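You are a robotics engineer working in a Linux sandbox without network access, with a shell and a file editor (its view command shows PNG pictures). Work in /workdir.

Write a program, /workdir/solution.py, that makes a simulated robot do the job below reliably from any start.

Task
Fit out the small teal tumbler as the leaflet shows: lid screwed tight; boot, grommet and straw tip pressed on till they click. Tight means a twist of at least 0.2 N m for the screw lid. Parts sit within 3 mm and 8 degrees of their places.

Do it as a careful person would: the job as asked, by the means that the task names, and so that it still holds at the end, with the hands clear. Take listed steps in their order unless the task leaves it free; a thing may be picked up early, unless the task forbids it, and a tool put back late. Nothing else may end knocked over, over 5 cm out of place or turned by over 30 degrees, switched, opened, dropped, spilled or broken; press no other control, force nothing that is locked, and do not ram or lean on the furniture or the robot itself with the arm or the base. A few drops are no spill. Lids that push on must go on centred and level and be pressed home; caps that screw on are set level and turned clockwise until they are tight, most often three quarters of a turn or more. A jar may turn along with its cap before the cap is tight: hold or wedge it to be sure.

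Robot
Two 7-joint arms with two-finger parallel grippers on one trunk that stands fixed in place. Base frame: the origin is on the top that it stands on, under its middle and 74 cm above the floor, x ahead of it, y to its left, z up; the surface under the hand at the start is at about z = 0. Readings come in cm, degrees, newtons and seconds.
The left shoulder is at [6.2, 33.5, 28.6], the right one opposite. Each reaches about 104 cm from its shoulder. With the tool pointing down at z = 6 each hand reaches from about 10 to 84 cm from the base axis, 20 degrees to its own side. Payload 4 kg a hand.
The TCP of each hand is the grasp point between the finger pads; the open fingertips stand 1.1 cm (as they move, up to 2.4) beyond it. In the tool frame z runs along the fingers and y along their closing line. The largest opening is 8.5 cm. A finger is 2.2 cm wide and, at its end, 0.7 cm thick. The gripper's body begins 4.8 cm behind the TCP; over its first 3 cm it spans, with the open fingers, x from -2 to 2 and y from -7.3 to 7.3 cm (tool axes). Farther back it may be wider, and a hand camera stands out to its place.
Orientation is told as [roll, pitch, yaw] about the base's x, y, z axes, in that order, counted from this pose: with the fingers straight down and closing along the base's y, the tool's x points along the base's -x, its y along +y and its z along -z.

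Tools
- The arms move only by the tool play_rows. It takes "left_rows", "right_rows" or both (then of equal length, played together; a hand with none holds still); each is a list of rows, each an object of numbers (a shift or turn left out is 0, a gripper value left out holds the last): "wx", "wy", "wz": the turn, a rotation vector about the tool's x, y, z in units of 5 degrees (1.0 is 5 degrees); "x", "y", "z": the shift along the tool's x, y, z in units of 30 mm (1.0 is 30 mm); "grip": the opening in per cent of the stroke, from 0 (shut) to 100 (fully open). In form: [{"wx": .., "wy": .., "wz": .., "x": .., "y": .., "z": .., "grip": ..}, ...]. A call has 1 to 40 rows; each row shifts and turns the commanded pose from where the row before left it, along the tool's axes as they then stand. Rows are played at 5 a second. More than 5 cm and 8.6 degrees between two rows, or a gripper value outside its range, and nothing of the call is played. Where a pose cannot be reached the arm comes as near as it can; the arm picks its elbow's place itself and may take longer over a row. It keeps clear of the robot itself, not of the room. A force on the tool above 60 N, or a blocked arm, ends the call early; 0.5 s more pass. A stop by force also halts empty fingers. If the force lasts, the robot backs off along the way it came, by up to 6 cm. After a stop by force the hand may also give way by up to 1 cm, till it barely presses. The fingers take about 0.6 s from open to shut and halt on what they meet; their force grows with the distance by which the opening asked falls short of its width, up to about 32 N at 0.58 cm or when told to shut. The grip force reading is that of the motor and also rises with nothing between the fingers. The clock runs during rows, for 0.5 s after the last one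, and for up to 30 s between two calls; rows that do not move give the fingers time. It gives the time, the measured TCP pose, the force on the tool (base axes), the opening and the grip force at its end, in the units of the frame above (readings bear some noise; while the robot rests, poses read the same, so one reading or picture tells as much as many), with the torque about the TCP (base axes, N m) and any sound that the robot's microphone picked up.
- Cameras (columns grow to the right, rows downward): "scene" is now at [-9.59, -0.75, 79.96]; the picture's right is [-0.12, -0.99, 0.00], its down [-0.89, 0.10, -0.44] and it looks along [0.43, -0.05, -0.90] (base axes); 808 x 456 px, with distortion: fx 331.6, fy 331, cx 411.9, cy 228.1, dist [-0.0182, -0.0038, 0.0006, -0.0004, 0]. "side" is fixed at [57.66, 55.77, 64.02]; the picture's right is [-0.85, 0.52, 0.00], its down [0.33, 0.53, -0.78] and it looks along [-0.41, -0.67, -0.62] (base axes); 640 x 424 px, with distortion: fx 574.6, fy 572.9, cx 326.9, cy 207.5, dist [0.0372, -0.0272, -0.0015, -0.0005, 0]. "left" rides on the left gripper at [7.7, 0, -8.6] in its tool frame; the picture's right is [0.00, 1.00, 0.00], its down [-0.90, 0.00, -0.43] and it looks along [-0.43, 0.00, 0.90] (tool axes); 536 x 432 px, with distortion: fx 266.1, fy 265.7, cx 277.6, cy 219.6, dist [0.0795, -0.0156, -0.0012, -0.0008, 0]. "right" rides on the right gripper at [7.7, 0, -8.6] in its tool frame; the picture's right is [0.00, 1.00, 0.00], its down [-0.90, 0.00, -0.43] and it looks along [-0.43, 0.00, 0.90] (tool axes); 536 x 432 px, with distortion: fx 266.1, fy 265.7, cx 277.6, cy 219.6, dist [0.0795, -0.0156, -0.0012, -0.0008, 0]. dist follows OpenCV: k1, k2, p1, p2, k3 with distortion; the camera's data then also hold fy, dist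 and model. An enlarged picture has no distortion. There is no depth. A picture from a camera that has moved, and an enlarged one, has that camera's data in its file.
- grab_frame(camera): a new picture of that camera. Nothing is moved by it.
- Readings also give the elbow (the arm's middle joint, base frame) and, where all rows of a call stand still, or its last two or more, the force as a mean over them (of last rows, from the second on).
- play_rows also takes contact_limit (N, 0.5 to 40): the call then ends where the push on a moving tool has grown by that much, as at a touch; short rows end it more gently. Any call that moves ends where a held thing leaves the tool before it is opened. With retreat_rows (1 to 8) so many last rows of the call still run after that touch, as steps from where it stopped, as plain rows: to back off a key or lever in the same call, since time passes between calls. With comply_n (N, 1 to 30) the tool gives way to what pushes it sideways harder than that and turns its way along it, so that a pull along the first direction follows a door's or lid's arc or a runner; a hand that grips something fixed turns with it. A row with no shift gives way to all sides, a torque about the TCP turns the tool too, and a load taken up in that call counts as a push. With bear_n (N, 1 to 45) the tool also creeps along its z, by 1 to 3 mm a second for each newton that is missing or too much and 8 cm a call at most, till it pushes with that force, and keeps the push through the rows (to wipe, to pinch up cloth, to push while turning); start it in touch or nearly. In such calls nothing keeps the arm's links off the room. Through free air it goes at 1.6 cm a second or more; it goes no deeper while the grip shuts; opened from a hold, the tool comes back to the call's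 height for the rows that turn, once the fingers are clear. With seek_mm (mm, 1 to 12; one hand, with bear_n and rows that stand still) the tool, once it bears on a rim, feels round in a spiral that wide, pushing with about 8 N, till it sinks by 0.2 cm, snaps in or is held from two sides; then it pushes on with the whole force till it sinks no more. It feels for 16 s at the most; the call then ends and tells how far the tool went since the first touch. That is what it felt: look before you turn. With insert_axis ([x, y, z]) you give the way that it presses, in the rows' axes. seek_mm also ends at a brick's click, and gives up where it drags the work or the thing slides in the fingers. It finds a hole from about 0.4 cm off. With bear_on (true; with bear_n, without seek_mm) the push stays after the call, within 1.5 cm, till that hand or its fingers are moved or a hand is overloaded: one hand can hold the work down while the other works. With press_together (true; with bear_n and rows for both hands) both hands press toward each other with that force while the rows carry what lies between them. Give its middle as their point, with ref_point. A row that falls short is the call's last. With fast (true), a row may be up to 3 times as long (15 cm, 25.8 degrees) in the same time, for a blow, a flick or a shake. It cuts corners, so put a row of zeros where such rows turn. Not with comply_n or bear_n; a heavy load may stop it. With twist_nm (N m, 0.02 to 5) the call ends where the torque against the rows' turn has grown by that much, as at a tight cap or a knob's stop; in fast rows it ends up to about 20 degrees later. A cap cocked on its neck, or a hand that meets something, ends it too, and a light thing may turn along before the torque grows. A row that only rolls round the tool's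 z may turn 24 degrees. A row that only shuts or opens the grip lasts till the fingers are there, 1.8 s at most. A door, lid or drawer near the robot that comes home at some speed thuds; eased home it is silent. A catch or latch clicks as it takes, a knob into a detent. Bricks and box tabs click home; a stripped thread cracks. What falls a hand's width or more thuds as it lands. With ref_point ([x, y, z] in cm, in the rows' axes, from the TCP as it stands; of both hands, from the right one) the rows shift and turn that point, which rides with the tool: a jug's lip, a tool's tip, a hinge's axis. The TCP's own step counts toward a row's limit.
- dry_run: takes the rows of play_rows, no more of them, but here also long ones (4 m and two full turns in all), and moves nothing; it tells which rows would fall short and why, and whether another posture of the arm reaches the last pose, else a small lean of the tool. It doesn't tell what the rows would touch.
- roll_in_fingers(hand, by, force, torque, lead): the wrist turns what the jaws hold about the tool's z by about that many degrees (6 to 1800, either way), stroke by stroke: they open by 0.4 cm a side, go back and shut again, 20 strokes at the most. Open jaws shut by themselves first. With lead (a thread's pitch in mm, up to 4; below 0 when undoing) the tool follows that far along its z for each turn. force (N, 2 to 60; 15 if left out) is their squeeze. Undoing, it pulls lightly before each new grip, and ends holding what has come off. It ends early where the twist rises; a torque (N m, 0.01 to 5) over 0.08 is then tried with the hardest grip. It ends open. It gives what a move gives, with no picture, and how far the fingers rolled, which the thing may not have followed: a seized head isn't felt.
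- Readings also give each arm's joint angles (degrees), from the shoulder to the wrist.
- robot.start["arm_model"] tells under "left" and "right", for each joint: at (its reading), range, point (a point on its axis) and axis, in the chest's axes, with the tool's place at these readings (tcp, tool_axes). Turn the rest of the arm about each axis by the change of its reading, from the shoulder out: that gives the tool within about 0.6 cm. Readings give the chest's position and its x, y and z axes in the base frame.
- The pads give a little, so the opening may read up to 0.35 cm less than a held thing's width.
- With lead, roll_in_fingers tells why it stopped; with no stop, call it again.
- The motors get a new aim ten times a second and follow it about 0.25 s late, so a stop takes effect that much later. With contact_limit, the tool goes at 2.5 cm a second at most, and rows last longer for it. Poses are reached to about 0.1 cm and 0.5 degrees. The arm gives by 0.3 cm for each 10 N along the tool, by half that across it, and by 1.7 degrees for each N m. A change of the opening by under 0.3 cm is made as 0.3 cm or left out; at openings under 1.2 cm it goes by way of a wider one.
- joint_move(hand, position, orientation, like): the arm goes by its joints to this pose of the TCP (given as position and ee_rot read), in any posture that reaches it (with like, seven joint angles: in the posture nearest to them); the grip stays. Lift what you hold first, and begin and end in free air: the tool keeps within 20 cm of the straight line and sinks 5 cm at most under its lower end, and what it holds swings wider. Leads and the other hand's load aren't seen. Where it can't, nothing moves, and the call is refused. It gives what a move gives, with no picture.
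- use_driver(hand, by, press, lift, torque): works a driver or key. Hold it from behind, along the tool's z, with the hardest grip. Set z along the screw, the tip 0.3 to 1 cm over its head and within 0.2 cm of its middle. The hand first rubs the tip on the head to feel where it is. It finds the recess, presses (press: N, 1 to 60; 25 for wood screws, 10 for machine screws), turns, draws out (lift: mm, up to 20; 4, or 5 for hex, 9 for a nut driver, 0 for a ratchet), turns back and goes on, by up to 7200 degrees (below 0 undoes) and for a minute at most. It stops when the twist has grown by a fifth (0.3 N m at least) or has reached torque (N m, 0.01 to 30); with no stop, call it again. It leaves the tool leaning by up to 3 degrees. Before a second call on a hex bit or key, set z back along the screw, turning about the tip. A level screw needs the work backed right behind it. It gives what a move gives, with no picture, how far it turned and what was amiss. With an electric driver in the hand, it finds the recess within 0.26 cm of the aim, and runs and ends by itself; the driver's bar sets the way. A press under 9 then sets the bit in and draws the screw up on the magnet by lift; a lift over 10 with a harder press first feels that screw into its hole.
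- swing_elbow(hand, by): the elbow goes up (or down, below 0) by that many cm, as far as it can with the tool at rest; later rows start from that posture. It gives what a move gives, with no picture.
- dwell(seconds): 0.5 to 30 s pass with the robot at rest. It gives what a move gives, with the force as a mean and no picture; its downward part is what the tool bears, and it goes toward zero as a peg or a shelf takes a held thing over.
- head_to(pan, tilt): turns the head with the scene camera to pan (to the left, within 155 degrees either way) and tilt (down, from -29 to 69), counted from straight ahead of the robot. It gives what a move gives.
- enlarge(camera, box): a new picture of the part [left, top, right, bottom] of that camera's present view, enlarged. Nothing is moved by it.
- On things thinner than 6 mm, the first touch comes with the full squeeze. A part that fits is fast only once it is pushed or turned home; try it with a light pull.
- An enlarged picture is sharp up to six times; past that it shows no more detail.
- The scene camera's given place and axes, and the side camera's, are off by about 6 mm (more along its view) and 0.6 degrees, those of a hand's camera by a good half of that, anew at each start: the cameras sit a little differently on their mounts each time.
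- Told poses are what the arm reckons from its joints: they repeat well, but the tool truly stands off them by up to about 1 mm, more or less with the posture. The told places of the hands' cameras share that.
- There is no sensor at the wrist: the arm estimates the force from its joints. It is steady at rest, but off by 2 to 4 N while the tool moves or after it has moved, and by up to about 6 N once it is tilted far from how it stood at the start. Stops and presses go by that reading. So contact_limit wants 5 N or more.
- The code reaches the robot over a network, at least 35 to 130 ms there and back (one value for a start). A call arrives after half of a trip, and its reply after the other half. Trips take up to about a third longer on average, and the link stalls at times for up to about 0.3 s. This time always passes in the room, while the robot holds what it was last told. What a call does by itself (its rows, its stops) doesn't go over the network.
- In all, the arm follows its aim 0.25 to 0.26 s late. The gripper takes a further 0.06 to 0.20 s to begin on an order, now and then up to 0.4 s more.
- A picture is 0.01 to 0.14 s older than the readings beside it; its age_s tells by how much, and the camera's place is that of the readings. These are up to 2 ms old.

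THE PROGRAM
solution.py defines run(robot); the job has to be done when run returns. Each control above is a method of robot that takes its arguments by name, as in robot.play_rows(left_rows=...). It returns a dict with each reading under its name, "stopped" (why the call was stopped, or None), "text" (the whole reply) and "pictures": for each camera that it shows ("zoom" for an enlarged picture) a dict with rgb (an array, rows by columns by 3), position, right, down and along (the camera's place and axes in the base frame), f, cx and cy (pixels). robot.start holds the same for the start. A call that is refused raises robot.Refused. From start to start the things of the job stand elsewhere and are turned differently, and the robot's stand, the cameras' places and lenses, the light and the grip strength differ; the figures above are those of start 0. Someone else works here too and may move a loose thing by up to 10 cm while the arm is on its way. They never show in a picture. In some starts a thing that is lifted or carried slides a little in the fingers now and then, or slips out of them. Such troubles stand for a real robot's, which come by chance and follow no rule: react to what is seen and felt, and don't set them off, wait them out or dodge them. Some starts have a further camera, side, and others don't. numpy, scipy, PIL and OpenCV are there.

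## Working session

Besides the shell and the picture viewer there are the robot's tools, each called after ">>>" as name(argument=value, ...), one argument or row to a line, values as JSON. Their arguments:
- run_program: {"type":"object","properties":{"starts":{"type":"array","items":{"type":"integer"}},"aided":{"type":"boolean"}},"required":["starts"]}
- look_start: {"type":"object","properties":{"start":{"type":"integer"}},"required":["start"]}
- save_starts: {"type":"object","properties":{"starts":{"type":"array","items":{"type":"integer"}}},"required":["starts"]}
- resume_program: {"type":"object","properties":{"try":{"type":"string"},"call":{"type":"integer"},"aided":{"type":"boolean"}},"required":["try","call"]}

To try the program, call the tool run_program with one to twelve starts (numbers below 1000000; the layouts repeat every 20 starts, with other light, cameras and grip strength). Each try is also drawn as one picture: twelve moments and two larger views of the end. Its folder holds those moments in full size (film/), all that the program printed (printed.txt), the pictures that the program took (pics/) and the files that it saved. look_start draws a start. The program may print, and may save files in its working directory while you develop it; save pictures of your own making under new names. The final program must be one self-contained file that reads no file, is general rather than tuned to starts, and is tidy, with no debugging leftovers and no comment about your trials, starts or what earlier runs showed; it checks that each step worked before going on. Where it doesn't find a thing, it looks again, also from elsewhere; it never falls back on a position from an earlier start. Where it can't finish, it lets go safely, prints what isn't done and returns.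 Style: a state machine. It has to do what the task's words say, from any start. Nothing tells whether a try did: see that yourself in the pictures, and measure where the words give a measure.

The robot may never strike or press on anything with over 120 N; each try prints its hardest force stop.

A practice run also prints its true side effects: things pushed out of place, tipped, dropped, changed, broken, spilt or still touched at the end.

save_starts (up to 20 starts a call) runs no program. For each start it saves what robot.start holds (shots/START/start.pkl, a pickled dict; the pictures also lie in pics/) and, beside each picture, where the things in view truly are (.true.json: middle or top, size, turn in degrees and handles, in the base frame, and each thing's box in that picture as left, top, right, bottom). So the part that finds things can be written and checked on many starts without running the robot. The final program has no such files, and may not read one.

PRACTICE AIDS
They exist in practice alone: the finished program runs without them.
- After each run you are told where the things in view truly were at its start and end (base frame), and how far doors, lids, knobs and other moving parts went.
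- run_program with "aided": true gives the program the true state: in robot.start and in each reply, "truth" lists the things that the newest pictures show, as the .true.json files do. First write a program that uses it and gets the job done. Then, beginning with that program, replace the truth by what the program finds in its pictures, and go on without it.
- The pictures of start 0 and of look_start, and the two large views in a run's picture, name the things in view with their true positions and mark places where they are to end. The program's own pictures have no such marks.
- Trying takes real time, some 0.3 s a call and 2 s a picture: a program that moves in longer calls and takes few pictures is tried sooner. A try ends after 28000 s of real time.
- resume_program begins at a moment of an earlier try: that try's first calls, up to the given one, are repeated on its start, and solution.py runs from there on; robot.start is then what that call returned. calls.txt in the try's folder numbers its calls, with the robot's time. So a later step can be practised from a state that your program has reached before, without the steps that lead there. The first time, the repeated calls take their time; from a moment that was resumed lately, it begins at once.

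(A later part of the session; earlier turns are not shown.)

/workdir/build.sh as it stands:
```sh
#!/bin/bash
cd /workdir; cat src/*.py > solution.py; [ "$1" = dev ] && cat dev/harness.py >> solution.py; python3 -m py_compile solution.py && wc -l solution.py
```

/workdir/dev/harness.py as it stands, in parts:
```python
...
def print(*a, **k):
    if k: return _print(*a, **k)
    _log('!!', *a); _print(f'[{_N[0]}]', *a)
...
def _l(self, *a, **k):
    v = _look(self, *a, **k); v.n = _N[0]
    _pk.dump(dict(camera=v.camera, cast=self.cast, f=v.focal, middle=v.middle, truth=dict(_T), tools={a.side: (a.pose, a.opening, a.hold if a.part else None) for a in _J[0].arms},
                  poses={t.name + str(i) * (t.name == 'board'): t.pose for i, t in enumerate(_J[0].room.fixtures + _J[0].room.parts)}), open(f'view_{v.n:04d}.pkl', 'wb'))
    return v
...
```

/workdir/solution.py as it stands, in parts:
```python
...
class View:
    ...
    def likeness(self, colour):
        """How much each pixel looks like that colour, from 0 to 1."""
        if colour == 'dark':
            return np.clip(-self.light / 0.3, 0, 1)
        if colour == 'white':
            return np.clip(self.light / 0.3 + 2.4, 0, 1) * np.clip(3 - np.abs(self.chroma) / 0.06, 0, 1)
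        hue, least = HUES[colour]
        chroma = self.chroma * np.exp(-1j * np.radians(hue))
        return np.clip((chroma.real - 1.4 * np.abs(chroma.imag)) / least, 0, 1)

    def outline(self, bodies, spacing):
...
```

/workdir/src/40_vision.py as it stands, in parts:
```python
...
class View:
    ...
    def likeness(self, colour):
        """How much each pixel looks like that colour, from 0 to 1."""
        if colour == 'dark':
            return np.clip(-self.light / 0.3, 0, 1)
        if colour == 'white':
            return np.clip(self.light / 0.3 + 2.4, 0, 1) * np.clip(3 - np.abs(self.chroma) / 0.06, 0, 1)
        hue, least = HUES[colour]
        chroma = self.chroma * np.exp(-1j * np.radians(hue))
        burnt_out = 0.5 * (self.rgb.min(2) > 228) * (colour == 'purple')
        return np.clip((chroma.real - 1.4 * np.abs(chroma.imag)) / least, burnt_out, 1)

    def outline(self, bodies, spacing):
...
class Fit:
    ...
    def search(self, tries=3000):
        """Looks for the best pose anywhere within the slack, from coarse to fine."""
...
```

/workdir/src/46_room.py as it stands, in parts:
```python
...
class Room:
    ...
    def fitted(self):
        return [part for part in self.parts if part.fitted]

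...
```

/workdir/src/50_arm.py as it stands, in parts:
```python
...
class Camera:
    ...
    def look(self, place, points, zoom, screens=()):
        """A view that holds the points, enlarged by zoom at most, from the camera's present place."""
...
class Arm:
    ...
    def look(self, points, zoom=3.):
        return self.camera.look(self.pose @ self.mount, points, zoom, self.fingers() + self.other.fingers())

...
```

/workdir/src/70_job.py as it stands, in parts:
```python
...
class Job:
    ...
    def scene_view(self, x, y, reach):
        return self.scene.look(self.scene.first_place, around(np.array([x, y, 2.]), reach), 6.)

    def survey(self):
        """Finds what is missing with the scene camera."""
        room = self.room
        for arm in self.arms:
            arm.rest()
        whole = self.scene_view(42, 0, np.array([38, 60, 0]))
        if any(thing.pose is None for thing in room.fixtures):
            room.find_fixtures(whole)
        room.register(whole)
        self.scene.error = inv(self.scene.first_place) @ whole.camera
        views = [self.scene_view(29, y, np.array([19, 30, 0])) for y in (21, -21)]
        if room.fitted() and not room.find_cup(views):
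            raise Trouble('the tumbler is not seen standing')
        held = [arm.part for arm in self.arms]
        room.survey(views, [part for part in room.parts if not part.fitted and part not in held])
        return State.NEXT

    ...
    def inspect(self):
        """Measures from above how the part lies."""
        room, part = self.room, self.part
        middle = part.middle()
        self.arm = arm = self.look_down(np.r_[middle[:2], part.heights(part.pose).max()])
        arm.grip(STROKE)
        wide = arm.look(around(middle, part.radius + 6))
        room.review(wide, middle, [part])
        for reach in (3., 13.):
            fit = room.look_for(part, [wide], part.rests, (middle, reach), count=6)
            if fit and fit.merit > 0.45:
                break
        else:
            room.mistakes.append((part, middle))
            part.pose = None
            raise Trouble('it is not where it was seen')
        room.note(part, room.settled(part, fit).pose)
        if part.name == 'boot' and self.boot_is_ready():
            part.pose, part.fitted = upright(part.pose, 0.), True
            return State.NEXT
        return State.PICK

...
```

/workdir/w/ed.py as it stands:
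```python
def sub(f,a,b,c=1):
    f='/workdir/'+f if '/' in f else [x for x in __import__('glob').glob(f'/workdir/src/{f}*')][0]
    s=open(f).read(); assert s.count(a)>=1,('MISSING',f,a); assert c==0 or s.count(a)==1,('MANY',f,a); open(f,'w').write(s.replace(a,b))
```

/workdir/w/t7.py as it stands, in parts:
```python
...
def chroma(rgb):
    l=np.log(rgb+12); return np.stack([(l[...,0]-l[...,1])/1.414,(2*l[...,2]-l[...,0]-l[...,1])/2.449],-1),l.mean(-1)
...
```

View /workdir/w/m.png

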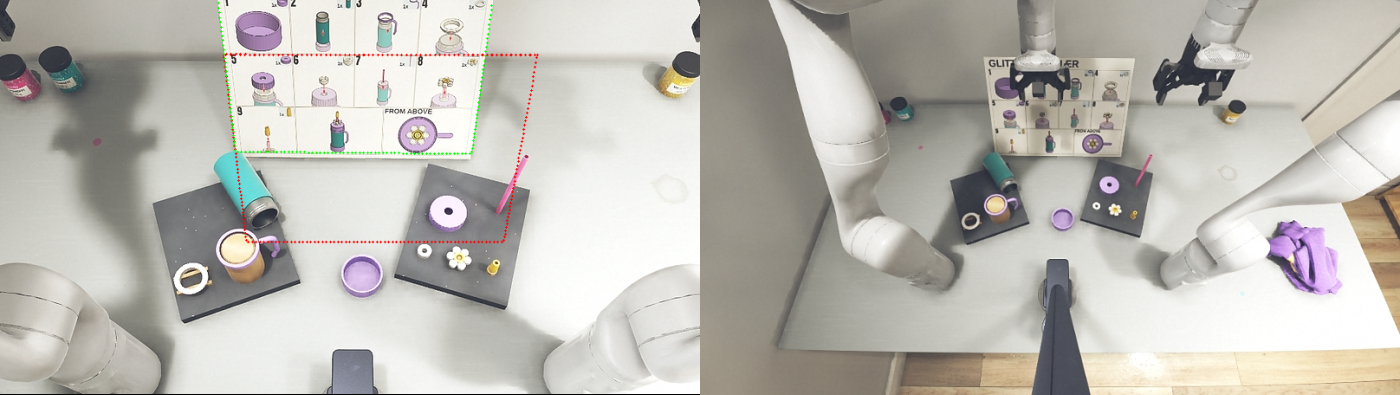

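```bash
cd /workdir; cat > w/e.py <<'E'
from ed import sub
sub('40',"""        burnt_out = 0.5 * (self.rgb.min(2) > 228) * (colour == 'purple')
        return np.clip((chroma.real - 1.4 * np.abs(chroma.imag)) / least, burnt_out, 1)
""","""        return np.clip((chroma.real - 1.4 * np.abs(chroma.imag)) / least, 0, 1)
""")
sub('70',"whole = self.scene_view(42, 0, np.array([38, 60, 0]))","whole = self.scene.look(self.scene.first_place, [(10, 55, 0), (10, -55, 0), (80, 0, 32)], 6.)")
sub('70',"for reach in (3., 13.):","for reach in (2. + part.radius / 2, 13.):")
sub('dev/harness.py',"truth=dict(_T),","truth=dict(_T), fitted=[p.name for p in _J[0].room.fitted()], rgb=None,")
E
(cd w; python3 e.py); ./build.sh dev
cat > w/lg.sh <<'E'
#!/bin/bash
# lg.sh RUN [from] [to] [v]: compact log
d=$(ls -d /workdir/runs/$1* | head -1)
python3 - "$d/log.txt" "${2:-0}" "${3:-99999}" "${4:-}" <<'P'
import sys,re
f,a,b,v=sys.argv[1],int(sys.argv[2]),int(sys.argv[3]),sys.argv[4]; n=0
for l in open(f):
    l=l.rstrip(); m=re.match(r'  (\d+) ',l)
    if m: n=int(m[1])
    if not a<=n<=b: continue
    if m and 'v' not in v:
        if 'enlarge' in l: print(' ',n,'look',l.split()[2]); continue
        if not re.search(r'heard|reach|stop|force|touch|twist|block|grip0\.0|left the',l.split(' w=')[-1]+l[:22]): continue
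    if m and ' joint ' in l and 'j' not in v and l.rstrip()[-1].isdigit(): continue
    if l.startswith('   after') and re.match(r'   after (next|recover|survey|prepare)',l): continue
    if l.startswith('== next') or 'fit review' in l and 'r' not in v or 'fit calibrate' in l or 'fit register' in l: continue
    l=re.sub(r'\[ +','[',l); l=re.sub(r' +\]',']',l); l=re.sub(r'(?<=\S) +',' ',l).replace(', ',',').replace("'",'')
    print(l[:260])
P
E
chmod +x w/lg.sh
```

```text
2087 solution.py
```

>>> run_program(
  starts=[0],
  aided=true,
)

```text
start 0: the program ran to its end; ended at 782 s after 494 calls; force stops 0; side effects: none; picture: runs/019_start0/film.png
truly, at the start (base frame, cm): silicone boot middle [21.5, -1.5, 1.3], turned -82.0 degrees; ring handle middle [23.3, 15.6, 5.9], turned -69.0 degrees; seal ring middle [20.3, 25.0, 2.9], turned -69.0 degrees; drinking straw middle [32.9, -24.4, 9.1], turned -108.0 degrees; daisy topper middle [23.8, -16.8, 3.2], turned -108.0 degrees; small teal tumbler middle [35.5, 17.6, 4.6], turned -57.0 degrees; screw lid middle [32.1, -15.8, 2.8], turned -73.0 degrees; straw grommet middle [25.4, -11.6, 2.0], turned -108.0 degrees; straw tip middle [22.1, -22.1, 3.9], turned -108.0 degrees; tumbler leaflet middle [54.3, -0.3, 13.3], turned -91.0 degrees; cup parts board middle [27.6, 21.1, 4.6], turned -69.0 degrees; lid parts board middle [29.5, -18.6, 1.7], turned -108.0 degrees
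truly, at the end (base frame, cm): silicone boot middle [21.4, -1.5, 1.3], turned -125.0 degrees; ring handle middle [20.0, -2.0, 8.4], turned -162.0 degrees; seal ring middle [21.4, -1.6, 12.9], turned -99.0 degrees; drinking straw middle [21.2, -1.9, 10.1], turned -124.0 degrees; daisy topper middle [33.2, -5.1, 0.6], turned 45.0 degrees; small teal tumbler middle [21.4, -1.5, 6.8], turned -148.0 degrees; screw lid middle [21.4, -1.5, 12.8], turned -143.0 degrees; straw grommet middle [21.4, -1.5, 14.0], turned -154.0 degrees; straw tip middle [22.1, -22.1, 3.9], turned -108.0 degrees; cup parts board middle [27.6, 21.1, 4.6], turned -69.0 degrees; lid parts board middle [29.5, -18.6, 1.7], turned -108.0 degrees
[68] tumbler: it does not go in
[322] daisy: it does not go in
[340] daisy: it does not go in
[358] daisy: it does not go in
[376] daisy: it does not go in
[394] daisy: it does not go in
[412] daisy: it does not go in
[430] daisy: it does not go in
[448] daisy: it does not go in
[466] daisy: it does not go in
[484] daisy: it does not go in
[494] Not done: daisy, tip
cpu 91
```

```bash
cd /workdir; w/lg.sh 019 26 130 v | cut -c1-200
```

```text
  26 enlarge scene [215,166,448,297]
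  27 enlarge scene [375,166,608,298]
     look_for 0.76 boot at [21.69 -1.72 0.96] err [0.19 -0.22 -0.34] tilt 0.5/0 age 0
     look_for 0.73 tumbler at [35.6 17.22 4.62] err [0.1 -0.38 0.02] tilt 89.3/90 age 0
     look_for 0.72 handle at [23.3 15.33 6.01] err [-0. -0.27 0.11] tilt 1.2/0 age 0
     look_for 0.81 seal at [20.43 24.7 2.85] err [0.13 -0.3 -0.05] tilt 0.5/0 age 0
     look_for 0.79 lid at [32.1 -15.96 2.71] err [0. -0.16 -0.09] tilt 0.9/0 age 0
     look_for 0.76 grommet at [25.47 -11.73 1.95] err [0.07 -0.13 -0.05] tilt 1.0/0 age 0
     look_for 0.92 straw at [32.69 -24.49 9.03] err [-0.21 -0.09 -0.07] tilt 0.4/0 age 0
     look_for 0.74 daisy at [24.16 -17.13 2.34] err [0.36 -0.33 -0.86] tilt 3.3/0 age 0
     look_for 0.86 tip at [22.1 -22.12 3.93] err [-0. -0.02 0.03] tilt 2.0/0 age 0
== inspect boot [27]
  31 r grip8.5 t=49.8 p=[21.67,-1.74,9.76] r=[0.0,0.0,-0.1] F=[-0.3,-1.0,-0.7] Mz=-0.02 w=8.53
  32 enlarge right [119,56,436,311]
     look_for 0.80 boot at [21.41 -1.43 1.19] err [-0.09 0.07 -0.11] tilt 0.5/0 age 0
     fit settled:boot score 0.80 shown 1.00 step [0.01 0. -0.02] [0.03 0.5 0.]
   after inspect cpu 1.1: boot at [21.38 -1.43 1.27] err [-0.12 0.07 -0.03] tilt 0.0/0 age 0
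== inspect tumbler [32]
  36 r grip8.5 t=56.7 p=[35.56,17.24,15.05] r=[0.1,0.1,0.0] F=[0.5,-0.9,-0.1] Mz=0.12 w=8.53
  37 enlarge right [61,0,492,346]
     look_for 0.78 tumbler at [35.35 17.61 4.62] err [-0.15 0.01 0.02] tilt 88.8/90 age 0
     fit settled:tumbler score 0.78 shown 1.00 step [0.03 -0. -0.02] [-0.19 0.28 -0.27]
   after inspect cpu 1.5: tumbler at [35.3 17.61 4.8] err [-0.2 0.01 0.2] tilt 88.5/90 age 0
== pick tumbler [37]
  38 r grip7.3 t=59.6 p=[35.56,17.24,15.05] r=[0.1,0.1,0.0] F=[0.4,-1.0,-0.2] Mz=0.11 w=7.33
  40 enlarge right [119,93,435,348]
     fit pick:tumbler score 0.71 shown 1.00 step [0.05 -0.01 -0.18] [0.58 -0.9 0.37]
  41 r n2 t=63.2 p=[35.73,17.87,10.71] r=[-0.1,0.5,33.0] F=[0.3,-1.7,-1.2] Mz=0.05 w=7.33
  42 r n12 t=66.1 p=[35.66,17.79,5.56] r=[-0.1,0.5,33.0] F=[-0.2,-1.1,0.3] Mz=0.09 w=7.33 {contact_limit: 7}
  43 r grip0.0 t=67.8 p=[35.67,17.79,5.56] r=[-0.1,0.5,33.0] F=[0.0,-1.2,0.3] Mz=0.09 w=5.67
  44 r n10 t=70.4 p=[35.67,17.81,9.56] r=[0.0,0.5,33.0] F=[0.3,-1.2,-3.1] Mz=-0.15 w=5.67 {contact_limit: 15}
   after pick cpu 0.7: tumbler at [35.36 17.62 8.62] err [-0.04 0.02 -0.08] tilt 89.6/90 age 0
== hand_over tumbler [44]
  45 enlarge right [68,95,485,431]
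     fit see_hold score 0.58 shown 0.96 step [-0.06 0.01 0.09] [0.07 -0.24 0.59]
     fit see_hold score 0.56 shown 0.95 step [-0.03 -0.04 -0.2] [-0.56 -0.25 0.88]
  49 l grip7.4 t=81.9 p=[35.98,43.0,37.96] r=[-0.1,0.0,-179.9] F=[0.8,1.1,2.6] Mz=0.11 w=7.33
  52 enlarge left [187,138,367,283]
     fit see_hold score 0.59 shown 1.00 step [0.33 -0.03 -0.09] [-0.1 1.4 -1.24]
     fit see_hold score 0.61 shown 1.00 step [0.37 -0.03 -0.13] [-0.37 1.2 -1.06]
  53 l n2 t=87.0 p=[25.86,7.34,23.97] r=[4.6,21.8,125.6] F=[0.9,1.7,1.9] Mz=-0.19 w=7.33
  54 l n8 t=89.2 p=[26.31,6.28,21.19] r=[4.6,21.8,125.6] F=[0.6,1.3,1.4] Mz=0.18 w=7.33 {contact_limit: 8}
  55 l grip0.0 t=90.9 p=[26.35,6.32,21.2] r=[4.5,21.8,125.6] F=[0.9,3.0,1.4] Mz=0.05 w=5.12
  56 r grip7.3 t=92.0 p=[27.91,3.08,14.78] r=[-12.0,66.8,-66.9] F=[-0.6,-1.8,0.0] Mz=-0.27 w=7.33
  57 r n6 t=93.8 p=[31.2,-1.44,17.12] r=[-12.0,66.8,-66.8] F=[-1.6,-1.9,0.8] Mz=-0.47 w=7.33
   after hand_over cpu 3.5: tumbler at [27.35 4.03 15.03] err [0.05 0.23 0.33] tilt 22.1/24 age 0
== line_up tumbler [57]
  63 l n2 t=108.1 p=[21.36,-1.41,20.04] r=[0.1,0.0,150.1] F=[0.8,2.2,-0.1] Mz=0.26 w=5.12
  64 enlarge left [153,143,403,344]
     fit see_hold score 0.72 shown 0.97 step [-0.04 0.02 0.25] [-0.29 0.04 0.]
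     fit see_cup score 0.77 shown 0.52 step [0.15 -0.11 -0.] [0.05 0.07 -0.01]
     held tumbler at [21.3 -1.44 13.15] err [0. 0.06 0.15] tilt 0.3/2 age 0 | top boot at [21.53 -1.54 1.27] err [0.03 -0.04 -0.03] tilt 0.0/0 age 0
  65 l n3 t=109.5 p=[21.51,-1.53,16.97] r=[0.1,0.0,150.1] F=[2.1,1.2,0.5] Mz=0.25 w=5.12
  66 enlarge left [160,149,397,340]
     fit see_hold score 0.72 shown 0.97 step [0.03 0.01 -0.02] [0.22 -0.41 -0.]
     fit see_cup score 0.72 shown 0.50 step [-0.01 0.02 -0.] [0.07 0.03 0.01]
     held tumbler at [21.45 -1.54 10.1] err [-0.05 0.06 0.1] tilt 0.4/2 age 0 | top boot at [21.52 -1.52 1.27] err [0.02 -0.02 -0.03] tilt 0.0/0 age 0
   after line_up cpu 0.4: tumbler at [21.45 -1.54 10.1] err [-0.05 0.06 0.1] tilt 0.4/2 age 0
== insert tumbler [66]
  67 l n2 t=110.7 p=[21.55,-1.48,16.14] r=[-0.2,0.4,150.1] F=[0.7,2.7,-0.6] Mz=0.22 w=5.12
  68 l n16 t=112.3 p=[21.5,-1.45,15.67] r=[-0.2,0.4,150.1] F=[-0.1,2.9,2.2] Mz=0.16 w=5.12 {contact_limit: 6} stopped in row 5 (left hand): the force on the tool changed by as much as was asked; the c
   after insert cpu 0.0: tumbler at [21.5 -1.46 8.8] err [-0. 0.04 0.1] tilt 0.2/2 age 0
!! tumbler: it does not go in
== recover tumbler [68]
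  69 r grip8.5 t=113.3 p=[36.01,-42.98,37.99] r=[0.2,0.2,-179.9] F=[0.3,-1.2,-0.8] Mz=0.02 w=8.53
  70 l n4 t=114.7 p=[21.54,-1.48,19.65] r=[-0.1,0.4,150.1] F=[1.4,1.4,-0.9] Mz=-0.13 w=5.12
== survey tumbler [70]
  74 enlarge scene [145,0,678,300]
  75 enlarge scene [215,166,448,297]
  76 enlarge scene [375,166,608,298]
     look_for 0.74 handle at [22.9 15.61 5.9] err [-0.4 0.01 0.] tilt 1.6/0 age 0
     look_for 0.83 seal at [19.94 24.94 2.84] err [-0.36 -0.06 -0.06] tilt 0.4/0 age 0
     look_for 0.81 lid at [31.91 -15.47 2.69] err [-0.19 0.33 -0.11] tilt 0.8/0 age 0
     look_for 0.74 grommet at [25.27 -11.33 1.94] err [-0.13 0.27 -0.06] tilt 1.2/0 age 0
     look_for 0.91 straw at [32.48 -23.97 9.03] err [-0.42 0.43 -0.07] tilt 0.8/0 age 0
     look_for 0.73 daisy at [23.99 -16.7 2.33] err [0.19 0.1 -0.87] tilt 3.2/0 age 0
     look_for 0.86 tip at [21.96 -21.68 3.92] err [-0.14 0.42 0.02] tilt 2.7/0 age 0
== line_up tumbler [76]
  80 l n2 t=137.5 p=[21.49,-1.39,20.27] r=[0.2,0.2,75.1] F=[1.7,2.1,-0.5] Mz=0.25 w=5.12
  81 enlarge left [154,139,403,340]
     fit see_hold score 0.69 shown 0.96 step [0.07 0.06 0.03] [-0.38 0.04 -0.03]
     fit see_hold score 0.69 shown 0.96 step [0.07 0.06 0.03] [-0.38 0.04 -0.06]
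     fit see_cup score 0.79 shown 0.56 step [-0.1 -0.27 -0.] [0.02 -0.01 0.]
     held tumbler at [21.33 -1.4 13.37] err [-0.07 0.1 0.07] tilt 0.6/2 age 0 | top boot at [21.39 -1.7 1.27] err [-0.11 -0.1 -0.03] tilt 0.0/0 age 0
  82 l n3 t=139.0 p=[21.48,-1.6,16.96] r=[-0.3,0.1,75.1] F=[0.6,1.4,-0.6] Mz=-0.02 w=5.12
  83 enlarge left [159,144,401,339]
     fit see_hold score 0.64 shown 0.97 step [-0.15 -0.03 0.36] [0.06 2.25 -0.02]
     fit see_hold score 0.61 shown 0.96 step [0. -0. -0.03] [0.43 0.1 -0.01]
     fit see_cup score 0.92 shown 0.45 step [0.02 0.05 -0.] [-0.01 -0. 0.]
     held tumbler at [21.4 -1.69 9.7] err [-0.1 0.01 -0.3] tilt 2.0/2 age 0 | top boot at [21.41 -1.65 1.27] err [-0.09 -0.05 -0.03] tilt 0.0/0 age 0
   after line_up cpu 0.4: tumbler at [21.4 -1.69 9.7] err [-0.1 0.01 -0.3] tilt 2.0/2 age 0
== insert tumbler [83]
  84 l n2 t=140.2 p=[21.46,-1.8,16.55] r=[-0.3,-1.9,75.1] F=[-0.6,3.7,-0.6] Mz=0.23 w=5.12
  85 l n16 t=144.0 p=[21.43,-1.83,13.86] r=[-0.3,-1.9,75.1] F=[1.4,1.7,1.8] Mz=0.18 w=5.12 {contact_limit: 6} stopped in row 16 (left hand): the force on the tool changed by as much as was asked; the 
  86 l n2 t=145.0 p=[21.43,-1.85,13.85] r=[-0.3,-1.9,75.2] F=[1.6,2.2,4.4] Mz=0.18 w=5.12
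  87 l n2 t=145.9 p=[21.43,-1.88,13.84] r=[-0.3,-1.9,75.1] F=[1.3,2.7,6.6] Mz=0.19 w=5.12
  88 l n2 t=146.9 p=[21.44,-1.93,13.85] r=[-0.3,-1.9,75.1] F=[1.5,4.0,9.0] Mz=0.1 w=5.12
  89 l n2 t=147.9 p=[21.45,-1.92,13.85] r=[-0.3,-1.8,75.1] F=[1.1,3.5,11.1] Mz=0.1 w=5.12
  90 l n2 t=148.9 p=[21.45,-1.94,13.84] r=[-0.3,-1.8,75.1] F=[1.0,3.9,13.2] Mz=0.11 w=5.12
  91 l n2 t=149.8 p=[21.46,-1.96,13.83] r=[-0.3,-1.9,75.1] F=[0.2,3.5,15.7] Mz=0.05 w=5.12
  92 l n2 t=150.8 p=[21.47,-1.99,13.8] r=[-0.4,-1.9,75.1] F=[-1.0,3.4,17.7] Mz=0.02 w=5.12
  93 l n2 t=151.8 p=[21.44,-2.05,13.76] r=[-0.6,-1.8,75.2] F=[0.1,2.6,19.6] Mz=0.22 w=5.12
  94 l n2 t=152.8 p=[21.46,-1.95,13.56] r=[-0.5,-1.8,75.1] F=[-1.5,4.1,17.8] Mz=0.18 w=5.12 heard: snap
  95 l grip7.4 t=154.8 p=[21.47,-1.91,13.58] r=[-0.4,-1.7,75.1] F=[-1.0,2.1,1.9] Mz=0.08 w=7.41
  96 l n6 t=156.6 p=[21.41,-1.81,16.81] r=[-0.4,-1.7,75.1] F=[-0.5,2.2,1.4] Mz=-0.05 w=7.41
   after insert cpu 0.0: tumbler at [21.41 -1.65 6.75] err [-0.09 0.05 -0.05] tilt 0.0/0 age 0
== check tumbler [96]
  98 enlarge left [158,115,398,308]
     fit see_cup score 0.92 shown 0.53 step [0.05 -0.18 -0.] [-0.06 0.03 0.]
     fit check:tumbler score 0.76 shown 0.93 step [0. -0.03 0.25] [0.6 -0.09 -0.]
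   after check cpu 0.3: tumbler at [21.46 -1.83 6.75] err [-0.04 -0.13 -0.05] tilt 0.0/0 age 0
== inspect handle [98]
  101 l grip8.5 t=164.3 p=[22.91,15.61,16.74] r=[0.0,0.2,30.2] F=[-0.1,0.8,0.8] Mz=0.12 w=8.48
  102 enlarge left [101,50,422,309]
     look_for 0.76 handle at [22.95 15.55 6.08] err [-0.35 -0.05 0.18] tilt 0.3/0 age 0
   after inspect cpu 5.8: handle at [22.95 15.55 6.08] err [-0.35 -0.05 0.18] tilt 0.3/0 age 0
== pick handle [102]
  103 l grip7.7 t=171.1 p=[22.91,15.6,16.73] r=[0.0,0.2,30.2] F=[-0.3,1.1,0.8] Mz=0.13 w=7.67
  106 enlarge left [152,120,396,317]
     fit pick:handle score 0.83 shown 0.95 step [0.21 -0.03 -0.05] [0.13 -0.2 0.03]
  107 l n2 t=176.7 p=[22.67,16.83,12.27] r=[0.1,0.1,81.1] F=[0.0,2.1,0.3] Mz=0.08 w=7.67
  108 l n6 t=178.5 p=[22.66,16.81,10.15] r=[0.1,0.1,81.1] F=[1.3,1.9,1.4] Mz=0.28 w=7.67 {contact_limit: 7}
  109 l grip0.0 t=180.0 p=[22.66,16.81,10.15] r=[0.1,0.1,81.1] F=[1.3,1.9,1.3] Mz=0.28 w=6.29
  110 l n9 t=182.4 p=[22.66,16.79,14.16] r=[0.1,0.1,81.1] F=[-0.2,2.5,1.2] Mz=-0.05 w=6.29 {contact_limit: 15}
   after pick cpu 0.3: handle at [23.16 15.5 10.05] err [-0.04 -0. 0.15] tilt 0.2/0 age 0
== line_up handle [110]
  115 l n2 t=191.9 p=[21.45,-1.82,19.16] r=[0.1,-0.1,29.8] F=[2.8,2.6,0.7] Mz=0.05 w=6.29
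  116 enlarge left [141,134,402,344]
     fit see_hold score 0.82 shown 0.99 step [0.13 0.11 0.07] [0.01 0.24 -0.58]
     fit see_cup score 0.79 shown 0.92 step [-0.2 0.12 0.04] [-0.19 -0.02 -0.39]
     held handle at [20.6 -2.99 14.98] err [-0.2 0.11 0.08] tilt 0.2/0 age 0 | top tumbler at [21.26 -1.71 6.75] err [-0.24 -0.01 -0.05] tilt 0.0/0 age 0
  117 l n3 t=193.3 p=[21.41,-1.77,15.9] r=[0.1,-0.1,29.2] F=[2.0,3.3,1.7] Mz=0.35 w=6.29
  118 enlarge left [144,132,403,341]
     fit see_hold score 0.79 shown 0.99 step [-0.01 -0.01 0.02] [-0.12 0.07 -0.24]
     fit see_cup score 0.86 shown 0.75 step [0.06 0.02 0.06] [-0.21 0.13 -0.]
     held handle at [20.56 -2.93 11.7] err [-0.14 0.07 0.] tilt 0.3/0 age 0 | top tumbler at [21.32 -1.69 6.75] err [-0.18 0.01 -0.05] tilt 0.0/0 age 0
   after line_up cpu 0.5: handle at [20.56 -2.93 11.7] err [-0.14 0.07 0.] tilt 0.3/0 age 0
== insert handle [118]
  119 l n2 t=194.6 p=[21.52,-1.75,15.09] r=[0.2,-0.1,29.3] F=[-0.1,0.1,2.4] Mz=0.13 w=6.29
  120 l n15 t=198.1 p=[21.48,-1.67,12.63] r=[0.1,-0.1,29.2] F=[0.3,1.6,3.4] Mz=0.23 w=6.29 {contact_limit: 6} stopped in row 15 (left hand): the force on the tool changed by as much as was asked; the 
  121 l grip7.7 t=199.5 p=[21.48,-1.67,12.62] r=[0.2,-0.1,29.2] F=[0.3,1.2,2.7] Mz=0.23 w=7.75
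  122 l n6 t=201.3 p=[21.45,-1.69,16.61] r=[0.1,-0.1,29.2] F=[1.8,1.1,0.2] Mz=-0.13 w=7.75
   after insert cpu 0.0: handle at [20.64 -2.88 8.51] err [-0.16 0.02 0.11] tilt 0.0/0 age 0
== check handle [122]
  124 enlarge left [173,131,368,288]
     fit see_cup score 0.82 shown 0.81 step [-0.07 -0.07 0.1] [0.01 -0.21 -0.]
     fit check:handle score 0.81 shown 0.68 step [0.05 0.05 -0.06] [-0.23 0.24 0.05]
   after check cpu 0.4: handle at [20.57 -2.95 8.51] err [-0.23 -0.05 0.11] tilt 0.0/0 age 0
== inspect seal [124]
```

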